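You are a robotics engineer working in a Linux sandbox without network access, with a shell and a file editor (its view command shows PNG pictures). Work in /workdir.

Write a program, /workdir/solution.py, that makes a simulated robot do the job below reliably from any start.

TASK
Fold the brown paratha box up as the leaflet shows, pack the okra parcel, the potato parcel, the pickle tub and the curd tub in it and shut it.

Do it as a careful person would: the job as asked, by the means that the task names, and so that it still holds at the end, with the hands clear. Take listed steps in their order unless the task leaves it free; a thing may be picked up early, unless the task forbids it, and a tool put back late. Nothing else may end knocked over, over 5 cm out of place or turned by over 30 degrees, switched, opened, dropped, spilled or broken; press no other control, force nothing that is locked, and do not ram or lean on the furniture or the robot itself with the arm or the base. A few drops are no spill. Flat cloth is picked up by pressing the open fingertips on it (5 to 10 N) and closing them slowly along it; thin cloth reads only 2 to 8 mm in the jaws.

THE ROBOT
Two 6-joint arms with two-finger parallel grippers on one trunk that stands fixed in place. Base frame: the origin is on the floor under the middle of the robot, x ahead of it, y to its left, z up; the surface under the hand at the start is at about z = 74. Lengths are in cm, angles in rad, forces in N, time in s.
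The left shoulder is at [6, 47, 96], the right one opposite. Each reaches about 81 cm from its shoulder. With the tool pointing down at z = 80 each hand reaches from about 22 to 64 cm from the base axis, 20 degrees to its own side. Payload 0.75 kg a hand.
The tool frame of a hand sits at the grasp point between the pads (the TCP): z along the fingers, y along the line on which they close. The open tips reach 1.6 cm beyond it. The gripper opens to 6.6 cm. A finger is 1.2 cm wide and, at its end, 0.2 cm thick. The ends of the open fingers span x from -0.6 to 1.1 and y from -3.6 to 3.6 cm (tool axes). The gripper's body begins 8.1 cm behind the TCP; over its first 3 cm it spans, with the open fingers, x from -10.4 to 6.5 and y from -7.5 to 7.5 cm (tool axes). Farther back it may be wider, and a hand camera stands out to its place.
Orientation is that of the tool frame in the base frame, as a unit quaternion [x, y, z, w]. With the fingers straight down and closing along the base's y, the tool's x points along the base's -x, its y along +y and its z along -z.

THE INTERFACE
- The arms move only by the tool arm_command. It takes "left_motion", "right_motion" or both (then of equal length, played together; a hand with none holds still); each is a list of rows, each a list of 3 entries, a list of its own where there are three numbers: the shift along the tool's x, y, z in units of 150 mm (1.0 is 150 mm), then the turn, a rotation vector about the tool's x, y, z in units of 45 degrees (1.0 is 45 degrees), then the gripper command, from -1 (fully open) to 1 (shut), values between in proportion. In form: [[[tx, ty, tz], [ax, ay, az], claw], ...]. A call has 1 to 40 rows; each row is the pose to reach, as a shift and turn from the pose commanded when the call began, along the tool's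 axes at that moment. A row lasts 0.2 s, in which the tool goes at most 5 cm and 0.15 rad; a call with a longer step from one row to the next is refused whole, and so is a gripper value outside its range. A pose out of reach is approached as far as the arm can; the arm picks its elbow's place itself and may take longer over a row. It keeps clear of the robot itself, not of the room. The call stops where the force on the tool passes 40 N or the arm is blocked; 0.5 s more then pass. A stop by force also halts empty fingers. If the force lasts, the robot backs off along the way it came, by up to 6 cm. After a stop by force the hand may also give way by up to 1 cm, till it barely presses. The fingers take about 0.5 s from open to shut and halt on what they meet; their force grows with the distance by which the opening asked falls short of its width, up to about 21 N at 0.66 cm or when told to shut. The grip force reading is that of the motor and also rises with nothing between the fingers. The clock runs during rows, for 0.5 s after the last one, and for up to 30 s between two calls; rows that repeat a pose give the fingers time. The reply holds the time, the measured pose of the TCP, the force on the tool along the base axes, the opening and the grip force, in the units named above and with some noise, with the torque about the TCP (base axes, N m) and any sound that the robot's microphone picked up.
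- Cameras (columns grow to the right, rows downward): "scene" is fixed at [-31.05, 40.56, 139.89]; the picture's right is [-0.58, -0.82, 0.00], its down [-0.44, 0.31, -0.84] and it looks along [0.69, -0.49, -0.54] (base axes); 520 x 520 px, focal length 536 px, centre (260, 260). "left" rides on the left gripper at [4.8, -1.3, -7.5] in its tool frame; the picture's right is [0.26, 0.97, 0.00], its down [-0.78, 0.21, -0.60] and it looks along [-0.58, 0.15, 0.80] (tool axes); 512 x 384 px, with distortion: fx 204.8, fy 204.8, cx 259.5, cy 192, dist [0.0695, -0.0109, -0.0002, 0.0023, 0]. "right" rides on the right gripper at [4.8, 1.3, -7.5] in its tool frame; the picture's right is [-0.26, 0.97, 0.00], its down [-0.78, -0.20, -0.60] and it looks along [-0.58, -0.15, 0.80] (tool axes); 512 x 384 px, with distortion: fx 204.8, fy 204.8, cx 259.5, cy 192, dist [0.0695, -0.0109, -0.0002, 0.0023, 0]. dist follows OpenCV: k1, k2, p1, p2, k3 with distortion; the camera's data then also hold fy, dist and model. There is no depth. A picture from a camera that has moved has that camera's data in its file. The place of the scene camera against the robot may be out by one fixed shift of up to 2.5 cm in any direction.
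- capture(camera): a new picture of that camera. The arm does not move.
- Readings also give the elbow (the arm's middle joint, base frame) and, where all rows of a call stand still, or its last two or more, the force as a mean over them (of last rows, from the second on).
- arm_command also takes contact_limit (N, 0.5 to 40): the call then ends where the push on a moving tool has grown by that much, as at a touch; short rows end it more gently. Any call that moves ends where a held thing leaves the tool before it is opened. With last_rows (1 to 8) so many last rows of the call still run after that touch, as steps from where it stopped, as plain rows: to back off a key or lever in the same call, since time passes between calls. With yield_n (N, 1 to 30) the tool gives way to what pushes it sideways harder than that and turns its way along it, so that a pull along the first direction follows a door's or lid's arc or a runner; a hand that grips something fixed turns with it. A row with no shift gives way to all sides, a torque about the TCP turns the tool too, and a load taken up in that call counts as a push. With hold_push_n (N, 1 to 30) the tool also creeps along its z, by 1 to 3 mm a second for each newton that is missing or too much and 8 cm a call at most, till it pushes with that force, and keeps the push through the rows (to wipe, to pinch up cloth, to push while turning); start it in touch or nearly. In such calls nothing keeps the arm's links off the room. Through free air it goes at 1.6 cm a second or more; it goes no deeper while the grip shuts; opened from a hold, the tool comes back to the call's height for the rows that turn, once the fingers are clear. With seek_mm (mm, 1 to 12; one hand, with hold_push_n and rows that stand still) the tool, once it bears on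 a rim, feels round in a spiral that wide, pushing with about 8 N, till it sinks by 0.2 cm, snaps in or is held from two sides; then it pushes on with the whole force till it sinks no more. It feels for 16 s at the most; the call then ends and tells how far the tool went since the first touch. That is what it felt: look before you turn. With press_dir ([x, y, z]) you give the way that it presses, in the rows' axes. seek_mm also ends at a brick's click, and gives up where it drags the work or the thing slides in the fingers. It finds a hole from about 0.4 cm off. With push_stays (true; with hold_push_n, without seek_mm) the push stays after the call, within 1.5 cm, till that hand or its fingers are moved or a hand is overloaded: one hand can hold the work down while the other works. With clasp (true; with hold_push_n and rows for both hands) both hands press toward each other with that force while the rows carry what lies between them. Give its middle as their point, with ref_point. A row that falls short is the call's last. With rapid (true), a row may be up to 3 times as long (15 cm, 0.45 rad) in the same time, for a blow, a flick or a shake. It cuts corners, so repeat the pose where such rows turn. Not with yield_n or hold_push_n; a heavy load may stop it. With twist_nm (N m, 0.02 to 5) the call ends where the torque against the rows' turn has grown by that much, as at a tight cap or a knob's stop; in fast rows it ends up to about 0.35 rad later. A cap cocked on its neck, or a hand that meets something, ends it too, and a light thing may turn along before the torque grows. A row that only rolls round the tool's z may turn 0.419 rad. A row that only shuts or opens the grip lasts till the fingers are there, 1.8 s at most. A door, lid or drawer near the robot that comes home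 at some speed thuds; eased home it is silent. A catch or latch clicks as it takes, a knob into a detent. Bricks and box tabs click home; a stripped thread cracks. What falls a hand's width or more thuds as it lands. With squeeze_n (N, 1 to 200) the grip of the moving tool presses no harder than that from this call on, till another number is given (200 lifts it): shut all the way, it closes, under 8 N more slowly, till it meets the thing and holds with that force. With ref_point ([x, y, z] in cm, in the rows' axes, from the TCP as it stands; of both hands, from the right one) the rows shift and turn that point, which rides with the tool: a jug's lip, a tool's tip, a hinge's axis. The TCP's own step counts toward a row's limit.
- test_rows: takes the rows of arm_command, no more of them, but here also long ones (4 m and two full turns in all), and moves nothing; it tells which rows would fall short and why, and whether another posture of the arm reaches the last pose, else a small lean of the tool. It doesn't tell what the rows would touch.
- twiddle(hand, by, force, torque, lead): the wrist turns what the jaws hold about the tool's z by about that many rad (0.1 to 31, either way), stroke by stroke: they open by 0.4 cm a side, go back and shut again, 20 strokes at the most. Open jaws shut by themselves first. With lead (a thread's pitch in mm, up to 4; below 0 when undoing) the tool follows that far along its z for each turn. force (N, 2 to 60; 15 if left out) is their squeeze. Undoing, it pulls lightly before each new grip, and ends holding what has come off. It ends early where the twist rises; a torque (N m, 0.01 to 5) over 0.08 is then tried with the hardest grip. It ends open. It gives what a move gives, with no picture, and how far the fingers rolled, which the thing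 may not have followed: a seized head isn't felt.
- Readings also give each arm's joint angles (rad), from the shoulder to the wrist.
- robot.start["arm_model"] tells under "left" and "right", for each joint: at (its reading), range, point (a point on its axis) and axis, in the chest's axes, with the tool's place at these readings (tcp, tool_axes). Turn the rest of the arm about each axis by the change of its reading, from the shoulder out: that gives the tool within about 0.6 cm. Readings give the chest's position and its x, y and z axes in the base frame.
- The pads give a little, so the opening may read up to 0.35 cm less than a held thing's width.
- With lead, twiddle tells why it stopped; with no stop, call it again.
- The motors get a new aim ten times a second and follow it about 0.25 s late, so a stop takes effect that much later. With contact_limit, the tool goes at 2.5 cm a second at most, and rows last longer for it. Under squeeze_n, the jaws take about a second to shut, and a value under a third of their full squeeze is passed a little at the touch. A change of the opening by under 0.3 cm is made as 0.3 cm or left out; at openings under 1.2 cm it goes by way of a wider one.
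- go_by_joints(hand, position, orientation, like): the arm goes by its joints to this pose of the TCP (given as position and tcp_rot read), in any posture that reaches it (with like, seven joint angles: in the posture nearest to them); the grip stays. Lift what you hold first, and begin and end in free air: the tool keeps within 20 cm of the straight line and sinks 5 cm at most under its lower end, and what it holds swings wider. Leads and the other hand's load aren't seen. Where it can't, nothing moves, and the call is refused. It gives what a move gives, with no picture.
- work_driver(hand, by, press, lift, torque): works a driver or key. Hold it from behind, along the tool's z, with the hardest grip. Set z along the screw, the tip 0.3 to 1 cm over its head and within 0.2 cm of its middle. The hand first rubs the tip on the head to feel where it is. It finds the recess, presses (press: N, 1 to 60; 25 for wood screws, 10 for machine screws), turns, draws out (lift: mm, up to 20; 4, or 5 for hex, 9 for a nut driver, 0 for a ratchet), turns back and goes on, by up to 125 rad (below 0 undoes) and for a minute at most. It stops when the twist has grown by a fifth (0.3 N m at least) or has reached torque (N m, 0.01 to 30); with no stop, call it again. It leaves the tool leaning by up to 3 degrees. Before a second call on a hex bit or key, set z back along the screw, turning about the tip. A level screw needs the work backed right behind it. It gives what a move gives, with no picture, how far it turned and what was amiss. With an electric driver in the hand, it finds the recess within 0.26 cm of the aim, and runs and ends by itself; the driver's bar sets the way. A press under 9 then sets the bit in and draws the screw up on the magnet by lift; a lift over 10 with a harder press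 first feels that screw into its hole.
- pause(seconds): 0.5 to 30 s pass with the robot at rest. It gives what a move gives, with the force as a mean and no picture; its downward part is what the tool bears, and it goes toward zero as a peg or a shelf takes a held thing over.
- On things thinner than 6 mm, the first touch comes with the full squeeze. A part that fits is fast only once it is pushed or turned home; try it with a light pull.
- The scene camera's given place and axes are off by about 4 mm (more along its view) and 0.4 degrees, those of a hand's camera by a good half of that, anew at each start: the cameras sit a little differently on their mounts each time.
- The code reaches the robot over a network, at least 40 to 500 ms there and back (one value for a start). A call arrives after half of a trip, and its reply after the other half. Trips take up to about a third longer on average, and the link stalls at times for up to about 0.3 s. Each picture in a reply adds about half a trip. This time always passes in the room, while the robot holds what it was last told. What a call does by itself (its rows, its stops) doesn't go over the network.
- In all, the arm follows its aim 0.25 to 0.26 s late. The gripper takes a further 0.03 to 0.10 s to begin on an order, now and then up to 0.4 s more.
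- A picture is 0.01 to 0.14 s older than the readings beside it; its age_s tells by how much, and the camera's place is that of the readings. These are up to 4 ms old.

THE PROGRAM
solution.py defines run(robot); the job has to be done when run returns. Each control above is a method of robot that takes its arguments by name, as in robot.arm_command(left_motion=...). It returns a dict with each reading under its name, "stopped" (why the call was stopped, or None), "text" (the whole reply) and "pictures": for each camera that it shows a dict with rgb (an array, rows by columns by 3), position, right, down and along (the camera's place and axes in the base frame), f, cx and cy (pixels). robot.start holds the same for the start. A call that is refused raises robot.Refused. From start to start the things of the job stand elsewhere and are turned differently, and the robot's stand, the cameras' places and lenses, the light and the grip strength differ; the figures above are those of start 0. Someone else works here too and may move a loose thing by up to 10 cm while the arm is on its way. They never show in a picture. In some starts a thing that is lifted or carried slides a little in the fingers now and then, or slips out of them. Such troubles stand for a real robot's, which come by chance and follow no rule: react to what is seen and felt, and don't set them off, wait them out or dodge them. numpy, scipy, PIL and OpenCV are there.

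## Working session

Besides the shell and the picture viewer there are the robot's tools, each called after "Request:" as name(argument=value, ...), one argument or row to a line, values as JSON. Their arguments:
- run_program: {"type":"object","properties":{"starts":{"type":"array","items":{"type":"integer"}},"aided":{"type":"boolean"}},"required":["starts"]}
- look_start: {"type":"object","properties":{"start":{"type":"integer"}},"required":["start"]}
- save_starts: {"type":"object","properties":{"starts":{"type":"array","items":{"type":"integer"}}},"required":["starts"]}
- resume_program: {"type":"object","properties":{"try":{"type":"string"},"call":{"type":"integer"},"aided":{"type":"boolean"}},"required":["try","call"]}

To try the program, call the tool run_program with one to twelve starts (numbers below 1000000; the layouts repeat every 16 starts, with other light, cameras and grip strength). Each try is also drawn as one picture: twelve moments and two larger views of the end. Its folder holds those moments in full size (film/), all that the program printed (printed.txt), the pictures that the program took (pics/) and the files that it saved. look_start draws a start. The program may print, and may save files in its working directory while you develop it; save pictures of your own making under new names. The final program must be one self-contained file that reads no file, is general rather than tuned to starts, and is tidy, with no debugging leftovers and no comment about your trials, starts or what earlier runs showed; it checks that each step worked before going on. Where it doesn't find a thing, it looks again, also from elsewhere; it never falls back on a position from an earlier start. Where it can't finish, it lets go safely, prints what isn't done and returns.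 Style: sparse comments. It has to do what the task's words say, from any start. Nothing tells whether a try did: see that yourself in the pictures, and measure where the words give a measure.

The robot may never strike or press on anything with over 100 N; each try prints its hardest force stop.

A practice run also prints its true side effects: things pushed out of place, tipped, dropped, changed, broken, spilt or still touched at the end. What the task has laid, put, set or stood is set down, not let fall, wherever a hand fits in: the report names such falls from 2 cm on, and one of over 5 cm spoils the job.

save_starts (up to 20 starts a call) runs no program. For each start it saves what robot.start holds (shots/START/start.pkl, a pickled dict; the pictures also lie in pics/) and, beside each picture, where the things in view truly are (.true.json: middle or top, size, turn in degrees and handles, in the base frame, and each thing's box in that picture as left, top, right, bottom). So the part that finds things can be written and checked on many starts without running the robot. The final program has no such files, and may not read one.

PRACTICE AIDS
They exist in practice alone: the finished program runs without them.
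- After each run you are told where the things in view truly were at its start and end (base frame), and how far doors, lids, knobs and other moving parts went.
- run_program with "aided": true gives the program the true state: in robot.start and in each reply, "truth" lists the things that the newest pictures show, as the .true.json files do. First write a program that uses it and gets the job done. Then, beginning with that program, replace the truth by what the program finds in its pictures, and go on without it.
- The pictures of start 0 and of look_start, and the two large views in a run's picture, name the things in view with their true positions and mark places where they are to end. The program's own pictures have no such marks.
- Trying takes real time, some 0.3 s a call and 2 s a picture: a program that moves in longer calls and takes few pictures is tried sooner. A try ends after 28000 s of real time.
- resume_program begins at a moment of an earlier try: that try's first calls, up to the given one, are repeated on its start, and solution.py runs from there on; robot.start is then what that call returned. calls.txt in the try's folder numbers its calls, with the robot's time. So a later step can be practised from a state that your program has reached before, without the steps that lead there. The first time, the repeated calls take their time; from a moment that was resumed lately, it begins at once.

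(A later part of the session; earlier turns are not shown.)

```bash
cd /workdir; sed -n '/    def swing/,/    def release/p' src/works.py; ls runs | tail -30; head -c 1500 runs/093_start307/calls.txt; echo; grep -c "body" runs/093_start3*/calls.txt; grep -l "robot's bo\|would meet" runs/*/log.txt | tail -40
```

```text
    def swing(self, k, first, inside, depth):
        """One quick stroke with the edge pinched; tells the angle reached."""
        angles, ways = zip(*self.arc(k, [*np.arange(first, 42, 8), 44, 47, 50, 53], inside, depth, 0.8))
        self.bear(k, ways, -26 * UP - 4 * k.out, step=2, turn=0.14, squeeze_n=8, carrying=True)
        return angles[-1] if self.rig.squeeze(self.hand) > 1 else 20

    def bend(self, k, rest, inside, depth):
        """A slow stroke, till the flap jams or has gone far enough; tells the angle reached, which the inner finger bounds."""
        rig, gentle = self.rig, inside < 2.15
        last = min(self.peak, 40 + 24 * inside if gentle else 180)
        steps = self.arc(k, np.arange(rest + 3, last + 1, 3.0), inside, depth, 0.8 if gentle else 0.35)
        reached, least = rest, np.inf
        for group in np.array_split(np.arange(len(steps)), len(steps) // 4 or 1) if steps else ():
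            angles, ways = zip(*(steps[i] for i in group))
            if not self.bear(k, ways, -26 * UP - 4 * k.out, 0.5, squeeze_n=12 if gentle else 200):
                break
            lag = (rig.pose(self.hand)[0] - rig.goal(self.hand)[0]) @ k.out
            if angles[-1] < 105 and lag > least + 0.45:
                break
            reached, least = angles[-1], min(least, lag)
        return min(reached, 120 + 12 * inside)

    def release(self, k, away):
085_start212
085_start213
085_start214
085_start215
085_start24685
085_start31337
085_start500003
085_start654324
085_start777778
085_start88888
085_start999991
087_start212
089_start212
090_start212
091_start212
092_start212
093_start300
093_start301
093_start302
093_start303
093_start304
093_start305
093_start306
093_start307
093_start308
093_start309
093_start310
093_start311
095_start307
096_start307
1 0.1 s capture
2 0.4 s capture
3 3.4 s arm_command
4 4.3 s go_by_joints
5 5.8 s arm_command
6 6.6 s go_by_joints
7 6.8 s capture
8 10.7 s arm_command
9 10.8 s capture
10 15.8 s arm_command
11 15.9 s capture
12 17.8 s arm_command
13 17.9 s capture
14 20.3 s arm_command
15 20.4 s capture
16 26.6 s arm_command
17 26.8 s capture
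18 30.9 s arm_command
19 31.1 s capture
20 37.4 s arm_command
21 37.6 s capture
22 42.0 s arm_command
23 42.1 s capture
24 44.7 s arm_command
25 47.8 s arm_command
26 48.0 s capture
27 50.3 s arm_command
28 50.4 s capture
29 52.5 s arm_command
30 52.7 s capture
31 55.0 s arm_command
32 55.1 s capture
33 61.0 s arm_command
34 61.1 s capture
35 63.4 s arm_command
36 63.5 s capture
37 68.0 s arm_command
38 68.1 s capture
39 70.7 s arm_command
40 70.8 s capture
41 74.8 s arm_command
42 74.9 s capture
43 80.3 s arm_command
44 83.9 s arm_command
45 84.0 s capture
46 85.6 s arm_command
47 88.4 s arm_command
48 89.3 s arm_command
49 90.1 s arm_command
50 91.1 s arm_command
51 92.8 s arm_command
52 93.0 s capture
53 96.9 s arm_command
54 97.1 s capture
55 100.8 s arm_command
56 101.0 s capture
57 102.8 s arm_command
58 103.8 s arm_command
59 104.9 s arm_command
60 105.7 s arm_command
61 106.5 s arm_command
62 107.4 s arm_command
63 108.2 s arm_command
64 109.5 s arm_command
65 111.5 s arm_command
66 112.7 s arm_command
67 115.4 s arm_command
68 115.5 s capture
69 118.0 s arm_command
70 118.2 s capture
71 120.2 s arm_command
72 120.5 s capture
73 122.8 s arm_comma
runs/093_start300/calls.txt:0
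runs/093_start301/calls.txt:0
runs/093_start302/calls.txt:0
runs/093_start303/calls.txt:0
runs/093_start304/calls.txt:0
runs/093_start305/calls.txt:0
runs/093_start306/calls.txt:0
runs/093_start307/calls.txt:0
runs/093_start308/calls.txt:0
runs/093_start309/calls.txt:0
runs/093_start310/calls.txt:0
runs/093_start311/calls.txt:0
runs/027_start1/log.txt
runs/029_start1/log.txt
runs/030_start1/log.txt
runs/050_start1/log.txt
runs/068_start12/log.txt
runs/068_start14/log.txt
runs/068_start22/log.txt
runs/068_start9/log.txt
runs/072_start28/log.txt
runs/072_start31/log.txt
runs/072_start35/log.txt
runs/072_start38/log.txt
runs/073_start10/log.txt
runs/073_start15/log.txt
runs/073_start3/log.txt
runs/073_start6/log.txt
runs/073_start9/log.txt
runs/074_start0/log.txt
runs/074_start1/log.txt
runs/074_start2/log.txt
runs/074_start28/log.txt
runs/074_start3/log.txt
runs/074_start31/log.txt
runs/074_start35/log.txt
runs/074_start9/log.txt
runs/078_start48/log.txt
runs/078_start62/log.txt
runs/080_start60/log.txt
runs/080_start62/log.txt
runs/095_start307/log.txt
runs/096_start307/log.txt
```

```bash
cd /workdir; cat runs/096_start307/log.txt | cut -c1-330 | head -120
```

```text
time: 947.8
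left_position: [29.17, 38.92, 102.27]
left_tcp_rot: [-0.011, 1.0, 0.016, -0.01]
left_ft_force: [0.2, -1.3, -0.3]
left_torque: [0.02, 0.0, -0.04]
left_finger_gap: 6.51
left_finger_force: 0.1
left_joint angles: [0.353, -0.347, 0.0, 2.053, -0.023, 1.466, 0.377]
left_elbow: [1.61, 48.6, 126.2]
right_position: [28.54, -44.89, 75.56]
right_tcp_rot: [-0.445, 0.816, -0.366, 0.055]
right_ft_force: [5.7, -3.2, 16.4]
right_torque: [-0.23, -0.51, 0.1]
right_finger_gap: 0.67
right_finger_force: 19.5
right_joint angles: [0.74, 0.468, 0.0, 2.658, -1.459, 0.757, 1.196]
right_elbow: [19.91, -34.29, 120.1]
right hand out of reach, approached as far as the arm can: row 1 (row 1: the arm would meet the robot's body; short by 1.0 cm and 0.017 rad)
right joints allow a turn about the tool's z of: [1.745, 0.0]
chest position: [0.01, 0.04, 95.99]
chest axes: [[1.0, 0.0, 0.0], [0.0, 1.0, -0.0002], [0.0, 0.0002, 1.0]]
stops so far: 1, the hardest at 40 N
start read [ 28.54 -44.89  75.56] off_trunk 0.32 gap 0.67
    a (0, 0, 0) model 0.3 ['every row is in reach']
    a (0, 0, 1) model 0.3 ['every row is in reach']
    a (0, 0, 4) model 0.3 ['every row is in reach']
    a (-1, 0, 4) model -0.7 ["right hand would fall short: row 1 (row 1: the arm would meet the robot's body; short by 4.1 cm and 0.0 rad; no clear posture reaches the last pose from here; it does with the tool turned by [-0.192, "]
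    a (-2, 0, 4) model -1.7 ["right hand would fall short: row 1 (row 1: the arm would meet the robot's body; short by 4.5 cm and 0.0 rad; no clear posture reaches the last pose from here; it does with the tool turned by [-0.017, "]
    a (-3, 0, 4) model -2.7 ["right hand would fall short: row 1 (row 1: the arm would meet the robot's body; short by 5.0 cm and 0.0 rad; no clear posture reaches the last pose from here; it does with the tool turned by [-0.367, "]
    a (1, 0, 1) model 1.3 ['every row is in reach']
    a (2, 0, 1) model 2.3 ['every row is in reach']
    a (0, 0, 10) model 0.3 ['every row is in reach']
    a (-2, 0, 10) model -1.7 ["right hand would fall short: row 1 (row 1: the arm would meet the robot's body; short by 10.2 cm and 0.0 rad; another posture of the arm reaches the last pose)"]
    a (-3, 0, 10) model -2.7 ["right hand would fall short: row 1 (row 1: the arm would meet the robot's body; short by 10.5 cm and 0.0 rad; another posture of the arm reaches the last pose)"]
    a (-4, 0, 10) model -3.7 ["right hand would fall short: row 1 (row 1: the arm would meet the robot's body; short by 10.8 cm and 0.0 rad; no clear posture reaches the last pose from here; it does with the tool turned by [-0.192,"]
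1 t950.5 r 3 at [ 29.92 -44.66  78.78] err [-0.7  -0.08 -0.67] [-0.1  2.3  0.6] F [ 1.2  2.1 -4. ] gap 6.47 0.0 
   q [ 0.69  0.29  2.65 -1.28  0.76  0.88] ['stops so far: 1, the hardest at 40 N'] None
lifted read [ 29.32 -44.82  78.78] off_trunk 1.17 gap 6.47
pinned read [ 29.61 -45.11  79.29] off_trunk 1.44 gap 6.47
    b (0, 0, 0) model 1.4 ['every row is in reach']
    b (0, 0, 1) model 1.4 ['every row is in reach']
    b (0, 0, 4) model 1.4 ['every row is in reach']
    b (-1, 0, 4) model 0.4 ['every row is in reach']
    b (-2, 0, 4) model -0.6 ['every row is in reach']
    b (-3, 0, 4) model -1.6 ['every row is in reach']
    b (1, 0, 1) model 2.4 ['every row is in reach']
    b (2, 0, 1) model 3.4 ['every row is in reach']
    b (0, 0, 10) model 1.4 ['every row is in reach']
    b (-2, 0, 10) model -0.6 ['every row is in reach']
    b (-3, 0, 10) model -1.6 ['every row is in reach']
    b (-4, 0, 10) model -2.6 ['every row is in reach']
3 t954.0 r 4 at [ 28.47 -44.9   79.33] err [4.25 0.05 0.02] [ 0.2 -0.2 -0. ] F [ 1.5  1.  -2.8] gap 6.47 0.1 right hand out of reach, approached as far as the arm can: row 2 (row 2: the arm would meet the robot's body;  
   q [ 0.75  0.26  2.7  -1.27  0.79  0.95] ["right hand out of reach, approached as far as the arm can: row 2 (row 2: the arm would meet the robot's body; short by 1.2 cm and 0.0 rad)", 'stops so far: 1, the hardest at 40 N'] None
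driven in read [ 27.86 -45.1   79.33] off_trunk -0.32 gap 6.47
4 t954.8 r 14 at [ 28.41 -44.9   80.01] err [-6.19  1.1  -9.99] [-45.6  -6.2  57.8] F [ 3.   1.3 -3.5] gap 6.47 0.1 right hand out of reach, approached as far as the arm can: row 1 (row 1: the arm would meet the robot's body;  
   q [ 0.75  0.22  2.71 -1.24  0.79  0.9 ] ["right hand out of reach, approached as far as the arm can: row 1 (row 1: the arm would meet the robot's body; short by 2.3 cm and 0.0 rad)", 'stops so far: 1, the hardest at 40 N'] None
fly False
after fly read [ 27.8  -45.08  79.99] off_trunk -0.37 gap 6.47
BALK 4 []
5 t956.5 r 5 at [ 28.31 -45.01  81.06] err [-0.09 -0.11  0.25] [-0.1 -0.2 -0. ] F [ 2.8  1.1 -4.1] gap 6.47 0.1 
   q [ 0.75  0.17  2.71 -1.19  0.81  0.84] ['stops so far: 1, the hardest at 40 N'] None
6 t957.8 r 3 at [ 26.63 -42.68  85.25] err [-0.06  0.04  0.25] [-0.2 -0.4  0.1] F [ 0.  -0.2 -3.8] gap 6.47 0.2 
   q [ 0.9  -0.03  2.68 -0.92  0.97  0.62] ['stops so far: 1, the hardest at 40 N'] None
after withdraw read [ 26.01 -42.77  85.1 ] off_trunk -2.22 gap 6.47
7 t960.8 r 12 at [ 34.47 -46.14  90.5 ] err [-0.13 -0.14  0.5 ] [-0.  -0.6  0.1] F [ 0.8  0.5 -2.3] gap 6.47 0.1 
   q [ 0.02 -0.11  2.24  0.04  0.99  0.04] ['stops so far: 1, the hardest at 40 N'] None
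fly True
after fly read [ 34.62 -45.48  90.71] off_trunk 10.01 gap 6.47
BALK 8 []
after withdraw read [ 34.62 -45.48  90.71] off_trunk 10.01 gap 6.47
END
```

```bash
cd /workdir; for f in runs/07[2348]_*/log.txt runs/080_*/log.txt; do grep -n -H "would meet" $f | cut -c1-250 | head -4; done | head -70
```

```text
runs/072_start28/log.txt:96:102 t154.2 r 4 at [33.81 -6.61 75.68] err [-0.22 -0.17 -0.4 ] [-0.1  2.2  0.7] F [ 0.7 -4.4 24.8] gap 1.84 0.0 right hand out of reach, approached as far as the arm can: row 4 (row 4: the arm would meet the robot's body;  
runs/072_start28/log.txt:98:103 t155.5 r 12 at [33.87 -6.63 75.76] err [-1.6   0.19 -1.86] [-1.   0.   0.8] F [ 0.8 -7.4 26.1] gap 2.08 0.0 right hand out of reach, approached as far as the arm can: row 1 (row 1: the arm would meet the robot's body; 
runs/072_start28/log.txt:114:119 t176.6 r 4 at [31.71 -6.15 76.04] err [-0.1  -0.08 -0.33] [-0.2  3.   1.4] F [ 2.5 -3.6 26.6] gap 3.12 0.1 right hand out of reach, approached as far as the arm can: row 3 (row 3: the arm would meet the robot's body; 
runs/072_start28/log.txt:116:120 t177.4 r 9 at [31.72 -6.15 76.06] err [-1.17  0.23 -1.51] [-1.   0.7  1.4] F [ 3.1 -0.4 27.4] gap 3.16 0.1 right hand out of reach, approached as far as the arm can: row 1 (row 1: the arm would meet the robot's body; 
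runs/072_start31/log.txt:609:555 t861.8 r 5 at [ 24.97 -33.5   77.38] err [-0.01 -0.07  0.89] [ 0.   0.1 -0.2] F [0.7 1.5 2.2] gap 6.55 0.0 right hand out of reach, approached as far as the arm can: row 5 (row 5: the arm would meet the robot's body; 
runs/072_start31/log.txt:616:562 t869.6 r 5 at [ 24.89 -33.53  77.48] err [-0.11 -0.05  0.99] [-0.   0.1  0. ] F [1.1 1.4 1.3] gap 6.55 0.1 right hand out of reach, approached as far as the arm can: row 5 (row 5: the arm would meet the robot's body; 
runs/072_start31/log.txt:623:569 t877.5 r 5 at [ 24.92 -33.58  77.42] err [-0.07 -0.09  0.93] [ 0.1 -0.1 -0.2] F [0.6 0.2 1.6] gap 6.55 0.0 right hand out of reach, approached as far as the arm can: row 5 (row 5: the arm would meet the robot's body; 
runs/072_start31/log.txt:630:576 t885.3 r 5 at [ 24.95 -33.61  77.42] err [-0.07 -0.12  0.93] [-0.1 -0.1 -0.2] F [1.2 0.1 2. ] gap 6.55 0.1 right hand out of reach, approached as far as the arm can: row 5 (row 5: the arm would meet the robot's body; 
runs/072_start35/log.txt:133:139 t216.3 r 4 at [ 33.19 -31.05  75.62] err [-0.26  0.05 -0.17] [-0.8  1.4  1.2] F [ 3.5  0.7 21.7] gap 1.72 0.2 right hand out of reach, approached as far as the arm can: row 1 (row 1: the arm would meet the robot's bod
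runs/072_start35/log.txt:135:140 t217.2 r 13 at [ 33.19 -31.05  75.62] err [-1.64 -0.33 -1.98] [-0.5  0.3  1. ] F [ 2.8  1.1 22.7] gap 1.72 0.1 right hand out of reach, approached as far as the arm can: row 1 (row 1: the arm would meet the robot's bo
runs/072_start38/log.txt:78:90 t154.5 r 10 at [ 25.94 -11.11  76.54] err [-1.5   0.25  0.79] [-0.3  0.4  0. ] F [-0.2  0.2  1.9] gap 6.53 0.0 right hand out of reach, approached as far as the arm can: row 1 (row 1: the arm would meet the robot's body
runs/072_start38/log.txt:98:109 t179.2 r 10 at [26.3  -7.08 76.59] err [-1.62  0.17  0.71] [-0.3  0.1  0.1] F [0.4 0.2 1.7] gap 6.5 0.0 right hand out of reach, approached as far as the arm can: row 1 (row 1: the arm would meet the robot's body;  | [
runs/072_start38/log.txt:909:860 t1412.7 r 5 at [ 25.19 -30.79  76.94] err [-0.06 -0.15  0.39] [-0.2  0.1  0.1] F [0.3 0.7 2.6] gap 6.55 0.1 right hand out of reach, approached as far as the arm can: row 5 (row 5: the arm would meet the robot's body;
runs/072_start38/log.txt:915:866 t1420.8 r 4 at [ 25.3  -30.98  76.88] err [-0.03 -0.11  0.33] [-0.2 -0.1 -0.2] F [0.6 1.2 2.3] gap 6.55 0.0 right hand out of reach, approached as far as the arm can: row 4 (row 4: the arm would meet the robot's body;
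runs/073_start10/log.txt:62:80 t126.0 r 5 at [ 23.01 -17.31  81.42] err [ 1.28 -0.55  5.29] [ 0.3  0.7 -0.9] F [1.  1.1 1.1] gap 6.5 0.0 right hand out of reach, approached as far as the arm can: row 3 (row 3: the arm would meet the robot's body;  | 
runs/073_start15/log.txt:37:55 t81.6 r 4 at [ 25.81 -49.33  75.45] err [ 0.05 -0.01 -0.1 ] [-0.5  1.9  0.3] F [3.3 1.6 1.8] gap 6.03 0.1 right hand out of reach, approached as far as the arm can: row 3 (row 3: the arm would meet the robot's body;  | 
runs/073_start3/log.txt:75:93 t148.9 r 1 at [ 25.16 -37.89  76.43] err [-0.23  0.11  0.29] [-0.2 -0.1  0.4] F [0.  0.9 2.5] gap 6.5 0.0 right hand out of reach, approached as far as the arm can: row 1 (row 1: the arm would meet the robot's body;  | [
runs/073_start6/log.txt:98:116 t189.1 r 5 at [ 23.74 -14.38  80.58] err [0.21 0.02 4.31] [-0.2  0.4  0.3] F [0.7 1.1 1.9] gap 6.55 0.0 right hand out of reach, approached as far as the arm can: row 4 (row 4: the arm would meet the robot's body;  | [3
runs/073_start9/log.txt:150:168 t278.7 r 2 at [ 21.13 -15.3   75.51] err [-0.02  0.11 -0.06] [0.2 0.  0. ] F [0.2 0.5 2. ] gap 6.47 0.0 right hand out of reach, approached as far as the arm can: row 1 (row 1: the arm would meet the robot's body;  | [
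runs/073_start9/log.txt:156:174 t284.6 r 4 at [ 21.05 -15.51  75.36] err [-0.12 -0.26 -0.22] [0.7 0.1 0.2] F [2.1 6.6 3.9] gap 6.21 0.0 right hand out of reach, approached as far as the arm can: row 1 (row 1: the arm would meet the robot's body;  | [
runs/073_start9/log.txt:157:175 t285.5 r 4 at [ 21.04 -15.51  75.36] err [-0.1  -0.02 -0.27] [-0.1  0.1  0.1] F [1.9 5.6 3.4] gap 6.21 0.0 right hand out of reach, approached as far as the arm can: row 1 (row 1: the arm would meet the robot's body;  
runs/073_start9/log.txt:158:176 t286.9 r 2 at [ 21.05 -15.61  75.34] err [-0.06  0.1  -0.67] [-7.8  1.1  0.1] F [3.1 4.7 3.7] gap 5.85 5.0 right hand out of reach, approached as far as the arm can: row 1 (row 1: the arm would meet the robot's body;  
runs/074_start0/log.txt:286:281 t383.4 r 2 at [ 25.83 -30.96  75.46] err [-0.34 -0.27 -0.13] [-0.5  0.3 -0. ] F [0.2 1.2 1.5] gap 6.48 0.0 right hand out of reach, approached as far as the arm can: row 1 (row 1: the arm would meet the robot's body;  
runs/074_start0/log.txt:314:309 t420.2 r 2 at [ 25.8  -34.45  76.23] err [-0.03  0.06  0.51] [ 0.2 -0.2 -0.4] F [0.4 0.5 2.4] gap 6.51 0.1 right hand out of reach, approached as far as the arm can: row 1 (row 1: the arm would meet the robot's body;  
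runs/074_start0/log.txt:315:310 t421.0 r 2 at [ 25.79 -34.46  76.22] err [-0.04  0.05  0.5 ] [ 0.2 -0.2 -0.4] F [1.1 0.4 2. ] gap 6.51 0.0 right hand out of reach, approached as far as the arm can: row 1 (row 1: the arm would meet the robot's body;  
runs/074_start0/log.txt:316:311 t421.7 r 1 at [ 25.8  -34.54  76.11] err [-0.07 -0.03  0.33] [ 0.1 -1.1 -0.4] F [0.6 1.1 2.8] gap 6.51 0.1 right hand out of reach, approached as far as the arm can: row 1 (row 1: the arm would meet the robot's body;  
runs/074_start1/log.txt:192:198 t290.7 r 2 at [ 25.9  -34.6   75.57] err [-0.18 -0.09 -0.01] [-0.1  0.   0.2] F [-0.4  0.  17.4] gap 6.5 0.2 right hand out of reach, approached as far as the arm can: row 1 (row 1: the arm would meet the robot's body;
runs/074_start1/log.txt:193:199 t291.6 r 1 at [ 25.9  -34.6   75.57] err [-0.2  -0.09 -0.07] [-0.1 -0.9  0.2] F [-0.1 -0.8 16.7] gap 6.5 0.0 right hand out of reach, approached as far as the arm can: row 1 (row 1: the arm would meet the robot's body;
runs/074_start1/log.txt:205:211 t304.8 r 1 at [ 25.98 -38.38  75.55] err [-0.12 -0.07 -0.06] [-0.   0.2 -0.3] F [-1.7 -2.  23.4] gap 6.5 0.1 right hand out of reach, approached as far as the arm can: row 1 (row 1: the arm would meet the robot's body;
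runs/074_start1/log.txt:213:219 t314.0 r 2 at [ 25.99 -34.32  75.9 ] err [-0.03 -0.07  0.31] [-0.3  0.1  0. ] F [0.8 0.6 1.3] gap 6.53 0.1 right hand out of reach, approached as far as the arm can: row 1 (row 1: the arm would meet the robot's body;  
runs/074_start2/log.txt:280:276 t462.7 r 1 at [ 26.1  -29.41  75.52] err [-0.15 -0.19 -0.11] [-0.5 -0.5 -0.1] F [ 0.2 -0.3 32.4] gap 6.52 0.1 right hand out of reach, approached as far as the arm can: row 1 (row 1: the arm would meet the robot's body
runs/074_start2/log.txt:306:301 t497.8 r 2 at [ 25.72 -29.98  75.53] err [-0.11 -0.29 -0.05] [-0.6  0.2  0.1] F [ 1.8  0.3 16. ] gap 6.45 0.1 right hand out of reach, approached as far as the arm can: row 1 (row 1: the arm would meet the robot's body
runs/074_start2/log.txt:307:302 t498.8 r 1 at [ 25.71 -29.98  75.53] err [-0.14 -0.29 -0.09] [-0.5 -0.5  0.1] F [ 1.   0.6 15.9] gap 6.45 0.1 right hand out of reach, approached as far as the arm can: row 1 (row 1: the arm would meet the robot's body
runs/074_start2/log.txt:316:311 t512.1 r 2 at [ 25.8  -57.68  75.62] err [-0.21  0.22  0.02] [0.2 0.3 0.2] F [ 0.3 -0.7  1.5] gap 6.47 0.0 right hand out of reach, approached as far as the arm can: row 1 (row 1: the arm would meet the robot's body;  
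runs/074_start28/log.txt:142:148 t202.5 r 4 at [34.5  -7.55 75.48] err [-0.09 -0.22 -0.31] [-1.3  0.3  1.1] F [ 1.1 -6.2 25.9] gap 1.36 0.2 right hand out of reach, approached as far as the arm can: row 1 (row 1: the arm would meet the robot's body; 
runs/074_start28/log.txt:158:163 t225.0 r 4 at [31.71 -6.82 76.08] err [-0.29 -0.1  -0.43] [-0.8  1.4  1.3] F [ 2.7 -3.4 24.4] gap 3.16 0.1 right hand out of reach, approached as far as the arm can: row 4 (row 4: the arm would meet the robot's body; 
runs/074_start28/log.txt:160:164 t225.8 r 9 at [31.72 -6.82 76.08] err [-1.15  0.17 -1.53] [-1.1  1.   1.3] F [ 2.6 -2.6 25.6] gap 3.16 0.0 right hand out of reach, approached as far as the arm can: row 1 (row 1: the arm would meet the robot's body; 
runs/074_start28/log.txt:187:191 t260.9 r 4 at [ 33.76 -13.55  75.9 ] err [-0.27 -0.12 -0.33] [-0.7  0.5  0.8] F [ 4.8  1.  20.1] gap 2.36 3.0 right hand out of reach, approached as far as the arm can: row 3 (row 3: the arm would meet the robot's bod
runs/074_start3/log.txt:231:230 t330.6 r 2 at [ 25.73 -35.35  75.42] err [-0.21 -0.09 -0.17] [0.  0.4 0.2] F [ 0.1  0.1 23.7] gap 6.5 0.1 right hand out of reach, approached as far as the arm can: row 1 (row 1: the arm would meet the robot's body;  |
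runs/074_start3/log.txt:243:243 t346.4 r 5 at [ 25.21 -35.22  76.43] err [-0.26  0.12  0.3 ] [ 0.1 -0.1  0.2] F [1.  0.7 1.7] gap 6.52 0.0 right hand out of reach, approached as far as the arm can: row 5 (row 5: the arm would meet the robot's body;  
runs/074_start31/log.txt:300:294 t401.6 r 2 at [ 25.63 -24.1   75.63] err [-0.08 -0.17  0.03] [-0.1  0.1 -0.1] F [1.  0.4 1.3] gap 6.54 0.0 right hand out of reach, approached as far as the arm can: row 1 (row 1: the arm would meet the robot's body; 
runs/074_start31/log.txt:301:295 t402.5 r 2 at [ 25.61 -24.12  75.55] err [-0.1  -0.19 -0.05] [-0.1  0.1 -0.2] F [0.5 0.1 1. ] gap 6.54 0.1 right hand out of reach, approached as far as the arm can: row 1 (row 1: the arm would meet the robot's body; 
runs/074_start31/log.txt:302:296 t403.3 r 1 at [ 25.58 -24.13  75.54] err [-0.14 -0.2  -0.09] [-0.1 -0.5  0.1] F [ 0.5 -1.   0.9] gap 6.54 0.0 right hand out of reach, approached as far as the arm can: row 1 (row 1: the arm would meet the robot's bod
runs/074_start31/log.txt:345:337 t455.7 r 1 at [ 26.04 -57.04  75.44] err [-0.05 -0.01 -0.19] [-0.1 -0.7  0.2] F [ 2.3 -1.  24.4] gap 6.48 0.1 right hand out of reach, approached as far as the arm can: row 1 (row 1: the arm would meet the robot's bod
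runs/074_start35/log.txt:277:276 t385.5 r 2 at [ 25.5  -28.48  75.82] err [0.05 0.03 0.29] [-0.  -0.1  0.4] F [-0.9 -1.1  1.8] gap 6.48 0.0 right hand out of reach, approached as far as the arm can: row 1 (row 1: the arm would meet the robot's body; 
runs/074_start35/log.txt:278:277 t386.4 r 2 at [ 25.47 -28.5   75.77] err [0.02 0.02 0.23] [-0.1 -0.   0.3] F [-1.9 -1.9  2.3] gap 6.48 0.0 right hand out of reach, approached as far as the arm can: row 1 (row 1: the arm would meet the robot's body; 
runs/074_start35/log.txt:279:278 t387.3 r 1 at [ 25.45 -28.48  75.75] err [-0.02  0.04  0.16] [-0.2 -0.9  0.3] F [-1.4 -1.8  1.5] gap 6.48 0.2 right hand out of reach, approached as far as the arm can: row 1 (row 1: the arm would meet the robot's bod
runs/074_start9/log.txt:102:115 t171.9 r 11 at [ 24.87 -30.52  75.98] err [-3.73 -2.87  0.29] [-0.   0.  -0.1] F [1.5 0.4 2.5] gap 0.49 0.1 right hand out of reach, approached as far as the arm can: row 1 (row 1: the arm would meet the robot's body; 
runs/074_start9/log.txt:110:123 t181.3 r 11 at [ 24.8  -30.84  76.11] err [-3.8  -3.19  0.42] [-0.   0.2  0. ] F [0.8 1.  2.1] gap 0.47 0.2 right hand out of reach, approached as far as the arm can: row 1 (row 1: the arm would meet the robot's body; 
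runs/074_start9/log.txt:118:131 t190.7 r 11 at [ 24.64 -30.85  76.14] err [-3.96 -3.2   0.45] [-0.   0.1 -0.1] F [ 0.7 -0.4  2.8] gap 0.44 0.2 right hand out of reach, approached as far as the arm can: row 1 (row 1: the arm would meet the robot's bod
runs/074_start9/log.txt:126:139 t200.1 r 11 at [ 24.83 -30.73  76.03] err [-3.77 -3.08  0.34] [-0.1  0.2  0.2] F [1.7 1.1 2.1] gap 0.39 0.1 right hand out of reach, approached as far as the arm can: row 1 (row 1: the arm would meet the robot's body; 
runs/078_start48/log.txt:579:532 t827.6 r 4 at [ 26.91 -39.84  75.48] err [ 0.26 -0.34 -0.07] [-0.2  0.6 -0.5] F [ 5.  -2.9 16.8] gap 0.78 0.1 right hand out of reach, approached as far as the arm can: row 3 (row 3: the arm would meet the robot's bod
runs/078_start48/log.txt:581:533 t829.0 r 25 at [ 26.9  -39.83  75.46] err [-13.37   9.25 -14.03] [-43.  -61.   11.2] F [ 3.2 -2.  17.7] gap 0.67 21.7 right hand out of reach, approached as far as the arm can: row 1 (row 1: the arm would meet the rob
runs/078_start48/log.txt:583:534 t829.9 r 5 at [ 27.83 -40.34  76.41] err [ 0.93 -0.51  0.15] [-1.6 -1.4  0.4] F [1.1 0.5 2.8] gap 2.33 0.1 right hand out of reach, approached as far as the arm can: row 1 (row 1: the arm would meet the robot's body; 
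runs/078_start48/log.txt:584:535 t831.6 r 6 at [ 26.59 -39.19  77.68] err [ 1.03 -1.83 -7.32] [-0.3 -1.1 -1.6] F [ 7.9 -4.9 -5.3] gap 6.55 0.0 right hand out of reach, approached as far as the arm can: row 2 (row 2: the arm would meet the robot's bod
runs/078_start62/log.txt:107:115 t221.8 r 4 at [ 31.73 -26.67  75.73] err [ 0.   -0.38 -0.05] [-0.5  0.7 -0.1] F [ 5.   1.5 19.5] gap 1.68 2.8 right hand out of reach, approached as far as the arm can: row 1 (row 1: the arm would meet the robot's bod
runs/078_start62/log.txt:109:116 t223.0 r 13 at [ 31.72 -26.67  75.73] err [-1.78 -0.72 -1.75] [-0.3 -0.1  0.1] F [ 4.9  2.7 18.9] gap 1.68 1.6 right hand out of reach, approached as far as the arm can: row 1 (row 1: the arm would meet the robot's bo
runs/080_start60/log.txt:136:146 t230.7 r 2 at [ 25.77 -26.2   75.76] err [-0.13 -0.16  0.16] [-0.2  0.2 -0. ] F [0.6 0.4 2.5] gap 6.49 0.0 right hand out of reach, approached as far as the arm can: row 1 (row 1: the arm would meet the robot's body; 
runs/080_start60/log.txt:137:147 t231.4 r 2 at [ 25.76 -26.21  75.75] err [-0.14 -0.17  0.15] [-0.2  0.2 -0. ] F [0.4 0.7 2. ] gap 6.49 0.1 right hand out of reach, approached as far as the arm can: row 1 (row 1: the arm would meet the robot's body; 
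runs/080_start60/log.txt:138:148 t232.2 r 1 at [ 25.75 -26.22  75.74] err [-0.17 -0.18  0.11] [-0.4 -0.3 -0. ] F [0.4 0.1 2.6] gap 6.49 0.0 right hand out of reach, approached as far as the arm can: row 1 (row 1: the arm would meet the robot's body; 
runs/080_start60/log.txt:139:149 t233.0 r 1 at [ 25.74 -26.23  75.73] err [-0.19 -0.18  0.07] [-0.5 -0.9 -0. ] F [1.2 0.3 2.1] gap 6.49 0.1 right hand out of reach, approached as far as the arm can: row 1 (row 1: the arm would meet the robot's body; 
runs/080_start62/log.txt:39:56 t115.0 r 2 at [ 25.99 -29.99  75.46] err [-0.24 -0.19 -0.14] [-0.3  0.3  0.1] F [ 0.4 -1.1  7. ] gap 6.47 0.1 right hand out of reach, approached as far as the arm can: row 1 (row 1: the arm would meet the robot's body;
runs/080_start62/log.txt:40:57 t116.1 r 1 at [ 25.99 -29.99  75.46] err [-0.25 -0.19 -0.16] [-0.2 -0.2  0.1] F [-0.2 -0.5  8.2] gap 6.47 0.1 right hand out of reach, approached as far as the arm can: row 1 (row 1: the arm would meet the robot's body;
runs/080_start62/log.txt:41:58 t117.2 r 1 at [ 25.99 -30.    75.45] err [-0.26 -0.19 -0.2 ] [-0.2 -0.5  0. ] F [ 1.7  0.2 10.5] gap 6.47 0.1 right hand out of reach, approached as far as the arm can: row 1 (row 1: the arm would meet the robot's body;
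runs/080_start62/log.txt:42:59 t118.3 r 1 at [ 25.99 -30.    75.45] err [-0.27 -0.19 -0.22] [-0.2 -0.9  0. ] F [ 0.6  0.7 11.6] gap 6.47 0.1 right hand out of reach, approached as far as the arm can: row 1 (row 1: the arm would meet the robot's body;
```

```bash
cd /workdir; cat src/pack.py
```

```text
class Shut(Work):
    """Lifts the lid over from behind, then spans it with the open fingers, which bend its flap in behind the front wall."""

    title, tries = "shut the lid with its flaps inside", 5
    options = [(0,), (12,), (24,), (-12,)]
    shapes = [{}, {"back wall": 90, "lid": 20}, {"front wall": 0}]  # the last stands for the box sliding forward
    SWING = [(25, 10, 16), (45, 14, 14), (65, 16, 11), (80, 18, 9), (90, 20, 8), (90, 35, 9), (90, 50, 12), (90, 62, 14.5)]
    SLIDE, LOOKOUTS = 5, ((7, 25, 19), (-10, 24, 22))
    LOOSE, SPRUNG = {"back wall": (0, 96), "lid": (15, 99), "lid flap": (0, 99)}, (35, 38)

    @staticmethod
    def hinge(card, skew):
        return Crease(card, (0, -9.95), (0, -1), 1, skew)

    @staticmethod
    def spanning(k, lid, lean, gap, off=0.15):
        return k.pose(1, *on_lid(90, lid, 14.52, off), lean, gap)

    def tucking(self, k, lid, flap):
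        along, down = vec(4.8, 0.2) + 3.2 * polar(flap)
        return self.spanning(k, lid, math.degrees(math.atan2(down, along)) + lid - 90, math.hypot(along, down))

    def lifting(self, k, wall, lid, flap):
        """The way of the shut fingers down behind the lid, in under it and up with it."""
        swing = [station for station in self.SWING if sum(station[:2]) > min(wall + lid + 5, 135)]
        under, end = on_lid(wall, lid, swing[0][2], 3), on_lid(wall, lid, 19.22)
        if wall + lid < 30:
            under = vec(21, np.clip(end[1] - 1.2, 0.5, 1.5))
        behind = max(under[0], end[0], end[0] + 4.5 * polar(wall + lid + flap)[0]) + 2.2
        entry = [k.pose(0, *place, -50, 0) for place in ((behind, max(16, under[1])), (behind, max(2.5, under[1])), under)]
        return entry, [k.pose(1, *on_lid(w, l, d, 0.15), -50 + 0.6 * max(0, w + l - 125), 0) for w, l, d in swing]

    def tucks(self, card, skew):
        k = self.hinge(card, skew)
        return [("right", p, R) for p, R, _ in (self.spanning(k, 70, 5, FULL_GAP), self.tucking(k, 80, 120), self.spanning(k, 90, 0, 3))]

    def poses(self, card, skew):
        slid = card if self.shop.covered else card.posed(card.place + card.towards(0, self.SLIDE))
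        lid = (card["back wall"], card["lid"]) if self.shop.covered else (18, 0)
        entry, swing = self.lifting(self.hinge(card, skew), *lid, 60)
        look = Crease(card, (-5, -4), (0, -1), 1).pose(0, 0, 18, 0, 0)
        ways = [look] + entry + swing[::2] + [self.spanning(self.hinge(slid, skew), 62, -34, FULL_GAP)]
        return [("right", p, R) for p, R, _ in ways] + self.tucks(slid, skew)

    def observe(self, lowest, *guesses):
        """Has the left hand look at the lid from two places in front of the box; tells if it was made out.
        A guess is a slide of the box and the angles of its back wall and lid."""
        card, shop, views, fits = self.card, self.shop, [], []
        for place in self.LOOKOUTS:
            shop.fly("left", *shop.vantage("left", card.at(0, 3, 3), card.at(*place)))
            views.append(shop.eyes.view("left"))
        self.rig.park("left", shop.over)
        for slide, wall, lid in guesses:
            fit = card.posed(card.place + card.towards(0, slide), {"back wall": wall, "lid": lid})
            shares = [fit.track(views[:count], dict(self.LOOSE, **{"back wall": (lowest, 96)})) for count in (1, 2)]
            if shares[-1] > 0.68:
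                fits.append((sum(fit.score(view, fit.state) for view in views), fit.state))
        if fits:
            card.state = max(fits, key=lambda fit: fit[0])[1]
        return bool(fits)

    def look(self, option):
        """A lid that is up hides the box from above, and has just been observed from the front."""
        if not self.shop.covered:
            super().look(option)

    def done(self):
        """The lid stays down only with its flap inside."""
        return self.card["back wall"] + self.card["lid"] > 173

    def bar(self):
        """Stands the left fingertips before the front wall, if the hand gets there; gives its way back."""
        k = Crease(self.card, (0, 9.95), (0, 1), -1)
        ways = [k.pose(0, 0.8 + away, 2.5 + away, -45, 0) for away in (9, 0)]
        if self.shop.reach([("left", p, R) for p, R, _ in ways], np.zeros((1, 3))) < 0:
            return []
        self.shop.fly("left", *ways[0])
        self.go(ways[1], hand="left")
        return ways[:1]

    def do(self, skew):
        card, shop = self.card, self.shop
        k = self.hinge(card, skew)
        entry, swing = self.lifting(k, card["back wall"], card["lid"], card["lid flap"])
        unbar = self.bar() if card["lid"] > 25 and card["back wall"] < 80 else []  # a bent lid would push the box away
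        shop.fly("right", *entry[0])
        self.go(*entry[1:], squeeze_n=200, within=0.3)
        try:
            self.move(*swing, step=1.5)
            self.move(*(self.spanning(k, 62, -34, gap) for gap in (0, 3, FULL_GAP)))
            self.move(*unbar, hand="left")
            card.state[:2] += card.towards(0, 2)[:2]
            card["back wall"], card["lid"] = 90, 52
            if not self.observe(84, *((slide, 90, 52) for slide in (-1, 3, 7))) or self.done():
                raise Balked
            self.tuck(skew)
        except Balked:
            card["back wall"], card["lid"] = self.SPRUNG
            shop.withdraw()
            self.rig.park("right", shop.over)

    def tuck(self, lifted):
        """The box slides as the lid is lifted, so the hand's sideways lean is chosen anew."""
        reach = {skew: self.shop.reach(self.tucks(self.card, skew), np.zeros((1, 3)))[0] for skew in range(-24, 25, 6)}
        skew = max(reach, key=lambda skew: min(reach[skew], 0.8) - abs(skew - lifted) / 40)
        stations = zip(np.linspace(lifted, skew, 3), (62, 66, 70), (-34, -10, 5))
        self.go(*(self.spanning(self.hinge(self.card, way), lid, lean, FULL_GAP) for way, lid, lean in stations), step=0.8)
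        k = self.hinge(self.card, skew)
        for stations in (((70, 75), (70, 90), (70, 105), (70, 120)), ((75, 120), (80, 120)), ((81, 100),)):
            self.move(*(self.tucking(k, *station) for station in stations), step=0.3)
            if self.rig.pose("right")[0][2] > self.tucking(k, *stations[-1])[0][2] + 1:
                raise Balked
        self.move(*(self.spanning(k, *station) for station in ((82, 12, 5.6), (82, -8, 5.6), (85, -5, 3), (90, 0, 3))), step=0.6)
        self.move(*[self.spanning(k, 90, 0, 3)] * 2, push=-8 * UP)
        self.card["lid"], self.card["lid flap"] = 90, 86
        self.move(self.spanning(k, 90, 0, 3, 2), step=1)
        self.move(self.spanning(k, 90, 0, 3, 14))

    def check(self, option):
        if self.observe(0, (0, 90, 90), (0, 88, 62), (0, *self.SPRUNG), (5, *self.SPRUNG)):
            return self.done()
        self.card["back wall"], self.card["lid"] = self.SPRUNG
        self.shop.touched(self.LOOSE)
        return False


Carry = collections.namedtuple("Carry", "item hand grasp source target")


class Pack(Shut):
    """Carries the things into the box; what one hand cannot bring there is first set down between the hands."""

    title = "pack the box"
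    GRASPS = list(itertools.product((0, 12, 24, -12), (0, 5, -5)))
    HAULS = list(itertools.product((0, 12, -12), (10, 13, 16, 19, 22, -10, -13, -16, -19, -22)))
    SPOTS = np.mgrid[24:53:2.0, -22:23:2.0].reshape(2, -1).T
    SEARCH = [(45, 14), (42, -6), (42, 32), (58, 8), (36, -26), (30, 10)]

    def __init__(self, shop, items):
        super().__init__(shop)
        self.items, self.overview, self.misses = items, None, collections.Counter()

    def liking(self, places):
        return super().liking(places) + np.minimum(-31 - places[:, 1], 0) / 4

    def slot(self, item, card):
        x, y, heading = item.slot
        return vec(*card.at(x, y, 0.2), card.heading + math.radians(heading))

    def poses(self, card, skew):
        return super().poses(card, skew) + [("right", *self.hold(self.slot(item, card), skew, 0)) for item in self.items[:2]]

    def packed(self, item):
        if item.place is None:
            return False
        off = item.place - self.slot(item, self.card)
        return np.abs(off[:2] @ rot_z(self.card.heading)[:2, :2]).max() < 1.1 and (isinstance(item, Tub) or abs(math.sin(off[3])) < 0.2)

    def check(self, option):
        return all(map(self.packed, self.items))

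    @staticmethod
    def hold(places, skew, tilt):
        """The pose of a hand that holds a thing at this place, with the fingers leaning sideways and along their closing line."""
        R = rot_z(places[..., 3] - math.pi / 2) @ rot_about(0, math.radians(tilt)) @ DOWN @ rot_y(math.radians(skew))
        return places[..., :3] + (1.1 + 0.012 * abs(tilt)) * UP - R @ vec(0.3, 0, 1.55), R

    def in_box(self, points):
        """How far points lie inside the walls of the box."""
        return 9.45 - np.abs((points[..., :2] - self.card.centre[:2]) @ rot_z(self.card.heading)[:2, :2]).max(-1)

    def free(self, item, points):
        """How far points are from the other things and the walls of the box."""
        others = [other.apart(points) for other in self.items if other is not item and other.place is not None]
        return np.minimum.reduce(others + [np.abs(self.in_box(points))])

    def spare(self, hand, places, grasp):
        p, R = self.hold(places, *grasp)
        return np.minimum(self.rig.arms[hand].slack(p, R), self.rig.arms[hand].slack(p + 7 * UP, R))

    def ease(self, hand, item, places):
        """For each grasp and place: the merit of the best way round to hold the thing, and the place turned that way."""
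        turned = places[:, None] + item.TURNS[:, None] * (0, 0, 0, 1)
        tips = np.array([(x * (item.WIDTH / 2 + 0.7), y * 0.7, 0) for x in (1, -1) for y in (1, -1)])
        room = self.free(item, turned[..., None, :3] + tips @ rot_z(-turned[..., 3])).min(-1) + 0.5
        merit = []
        for skew, tilt in self.GRASPS:
            slack = np.minimum(self.spare(hand, turned, (skew, tilt)), np.minimum(room, 1))
            spin = np.abs(self.rig.arms[hand].joints_for(*self.hold(turned, skew, tilt))[0][..., 5])
            cost = 0.1 * spin + abs(skew) / 120 + abs(tilt) / 6 + 0.25 * self.misses[item, hand, (skew, tilt)]
            merit.append(slack - 1 + 4 * np.minimum(slack - 0.2, 0) - cost)
        return np.max(merit, -1), turned[np.arange(len(places)), np.argmax(merit, -1)]

    def leg(self, hand, item, sources, targets):
        """The merits of carries from a place to places, or from places to a place, and a function that gives one of them."""
        (take, sources), (put, targets) = self.ease(hand, item, sources), self.ease(hand, item, targets)
        merit, grasp = (take + put).max(0), (take + put).argmax(0)
        return merit, lambda k: Carry(item, hand, self.GRASPS[grasp[k]], *(ends[grasp[k], k % ends.shape[1]] for ends in (sources, targets)))

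    def spots(self, item):
        """Places on the bare table where a thing can be set down."""
        headings = np.radians(np.arange(0, 180, 30) if isinstance(item, Parcel) else [0])
        places = np.array([(x, y, TABLE, heading) for x, y in self.SPOTS for heading in headings])
        points, room, view = item.outline(places, 1.5, 0.7), self.shop.room, self.overview
        pixels = view.project(points)
        covered = (view.sample(view.clear, pixels) - view.sample(view.bare, pixels)).mean(1)
        slack = np.minimum.reduce([room.clearance(points), points[..., 0].min(1) - room.edge, self.free(item, points).min(1) - 1,
                                   -2 - self.in_box(points).max(1), 2 - 6 * covered])
        return places[slack > 0], np.minimum(slack[slack > 0], 1.5) / 2

    def carry(self, item, aside=False):
        """The next carry of a thing on its way into the box; with `aside`, one that ends on the table."""
        here, slot = item.place[None], self.slot(item, self.card)[None]
        merit, carry = max((self.leg(hand, item, here, slot) for hand in HANDS), key=lambda leg: leg[0][0])
        best, way = -np.inf if aside else merit[0], carry(0)
        spots, liking = self.spots(item) if best < -2 else ([], [])
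        if len(spots):
            onward = np.maximum(*(self.leg(hand, item, spots, slot)[0] for hand in HANDS)) + liking - 1
            for hand in HANDS:
                merit, carry = self.leg(hand, item, here, spots)
                if (merit + onward).max() > best:
                    best, way = (merit + onward).max(), carry((merit + onward).argmax())
        if best < -25:
            raise Trouble("the hands do not reach the " + item.name)
        return way

    def haul(self, item):
        """For a thing that only leaning fingers reach: a slide along their closing line, till they can stand upright."""
        ways = []
        for hand, turn, (skew, tilt) in itertools.product(HANDS, item.TURNS, self.HAULS):
            source = item.place + (0, 0, 0, turn)
            targets = source - np.sign(tilt) * np.arange(1.5, 12, 0.25)[:, None] * vec(*polar(math.degrees(source[3])), 0, 0)
            near, slack = self.spare(hand, targets, (skew, 0)) > 0.6, self.spare(hand, source, (skew, tilt))
            if near.any() and slack > -0.2:
                cost = abs(tilt) / 10 + abs(skew) / 120 + near.argmax() / 40 + 0.25 * self.misses[item, hand, (skew, tilt)]
                ways.append((cost - 3 * min(slack, 0.2), Carry(item, hand, (skew, tilt), source, targets[near.argmax()])))
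        if not ways:
            raise Trouble("the hands do not reach the " + item.name)
        return min(ways, key=lambda way: way[0])[1]

    def route(self, item):
        """What to move next for the sake of a thing: the thing itself, or another that bars its way."""
        turned = item.place + item.TURNS[:, None] * (0, 0, 0, 1)
        if max(self.spare(hand, turned, grasp).max() for hand in HANDS for grasp in self.GRASPS) > 0:
            return self.carry(item)
        way = self.haul(item)
        track = item.outline(np.linspace(way.source, way.target, 6), 0.6, 0)
        barring = [other for other in self.items if other is not item and other.place is not None and other.apart(track).min() < 0]
        return self.carry(barring[0], aside=True) if barring else way

    def foot(self, point):
        return TABLE + (0.2 if self.in_box(point) > 0 else 0.4 if self.shop.room.clearance(point[None] * (1, 1, 0) + TABLE * UP) < -1 else 0)

    def sight(self, item, view, near, reach):
        """Looks for a thing round a place, but not where another one has shown more plainly; tells if it is there."""
        score, place = item.spot(view, vec(*near[:2], self.foot(near[:3])), reach)
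        if score > 0.55:
            score, place = item.spot(view, vec(*place[:2], self.foot(place[:3])), 0.5)
        rivals = [other.score for other in self.items if other is not item and other.place is not None and other.apart(place) < 1.5]
        if score <= max(rivals + [0.55]):
            return False
        item.score, item.place = score, place
        return True

    def find(self, item):
        """Looks for a thing round where it was last seen, then all over the table."""
        shop = self.shop
        for x, y in ([] if item.place is None else [item.place[:2]]) + self.SEARCH + [self.card.centre[:2]]:
            hand, target = HANDS[int(y < -12)], vec(x, y, TABLE + 2)
            self.rig.park(partner(hand), shop.over)
            shop.fly(hand, *shop.vantage(hand, target, target + (-10, 5 if hand == "left" else -5, 22)))
            self.overview = shop.eyes.view(hand)
            found = [other for other in self.items if (other is item or not self.packed(other)) and self.sight(other, self.overview, target, 27)]
            if item in found:
                return
        raise Trouble("the %s was not found" % item.name)

    def fetch(self, item, hand, grasp, source, target):
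        """Hovers over a thing, and moves it if it is where the hand expects it."""
        rig, shop = self.rig, self.shop
        (p, R), gap = self.hold(source, *grasp), 6.2 - 0.035 * abs(grasp[1])
        rig.park(partner(hand), shop.over)
        shop.fly(hand, p + 8 * UP, R, gap)
        seen = self.sight(item, shop.eyes.view(hand), source, 12)
        turn = wrap(2 * (item.place[3] - source[3])) / 2 if isinstance(item, Parcel) else 0
        if seen and (np.linalg.norm(item.place[:2] - source[:2]) > 1.3 or abs(turn) > 0.15):
            return
        self.misses[item, hand, grasp] += 1
        if not seen:
            return self.find(item)
        source = vec(*item.place[:3], source[3] + turn)
        p, R = self.hold(source, *grasp)
        self.go((p + 3 * UP, R), hand=hand)
        self.move((p, R), hand=hand, step=1.0)
        if rig.pose(hand)[0][2] > p[2] + 0.7:
            raise Balked
        rig.grip(hand, 0, squeeze_n=5)
        rig.grip(hand, 0)
        if grasp in self.HAULS:
            stations = zip(np.linspace(source, target, 7)[1:], np.linspace(grasp[1], 0, 7)[1:])
            arrived = rig.go(hand, *(self.hold(place, grasp[0], tilt) for place, tilt in stations), step=0.6, within=0.3)
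        elif not (arrived := self.bring(hand, item, *self.hold(target, *grasp))):
            self.bring(hand, item, p, R)
        p, R = rig.goal(hand)
        rig.grip(hand, min(rig.gap(hand) + 1.0, FULL_GAP))
        self.move((p + 3 * UP, R), (p + 8 * UP, R, gap), hand=hand)
        item.place = target if arrived else vec(*p[:2], *item.place[2:])
        view = shop.eyes.view(hand)
        self.recheck(view)
        if not (arrived and self.sight(item, view, target, 6)):
            self.find(item)

    def recheck(self, view):
        """Takes a proper look at the box if a picture suggests that it has moved."""
        card = self.card.posed()
        seen = len(card.outline_in(view, card.state)[0]) > 120 and card.track([view], {}) > 0.7
        if seen and np.abs((card.place - self.card.place) * (1, 1, 12)).max() > 1:
            self.shop.touched()
            self.shop.look_from(*self.poses(self.card, 0)[0])

    def holds(self, hand, item):
        return item.WIDTH - 0.9 < self.rig.gap(hand) < item.WIDTH + 0.7

    def bring(self, hand, item, p, R):
        """Lifts the held thing no higher than need be and sets it down at a pose; tells if nothing went amiss."""
        rig = self.rig
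        p0, R0 = rig.goal(hand)
        height = p[2] + (7.5 if self.in_box(np.linspace(p0, p, 12)).max() > -8 else 4.9)
        return (self.holds(hand, item) and rig.go(hand, (vec(*p0[:2], height), R0), within=0.3, carrying=True)
                and self.holds(hand, item) and rig.fly(hand, p + 4 * UP, R, 0, height, carrying=True)
                and rig.go(hand, (p + 3.1 * UP, R), carrying=True) and self.holds(hand, item)
                and rig.move(hand, (p + 0.05 * UP, R), step=0.8, carrying=True))

    def do(self, skew):
        self.shop.laden = True
        for item in self.items:
            for _ in range(12):
                if item.place is None:
                    self.find(item)
                if self.packed(item):
                    break
                way = self.route(item)
                try:
                    self.fetch(*way)
                except Balked:
                    self.shop.withdraw(1.2)
                    self.find(way.item)
            else:
                raise Trouble("could not pack the " + item.name)
```

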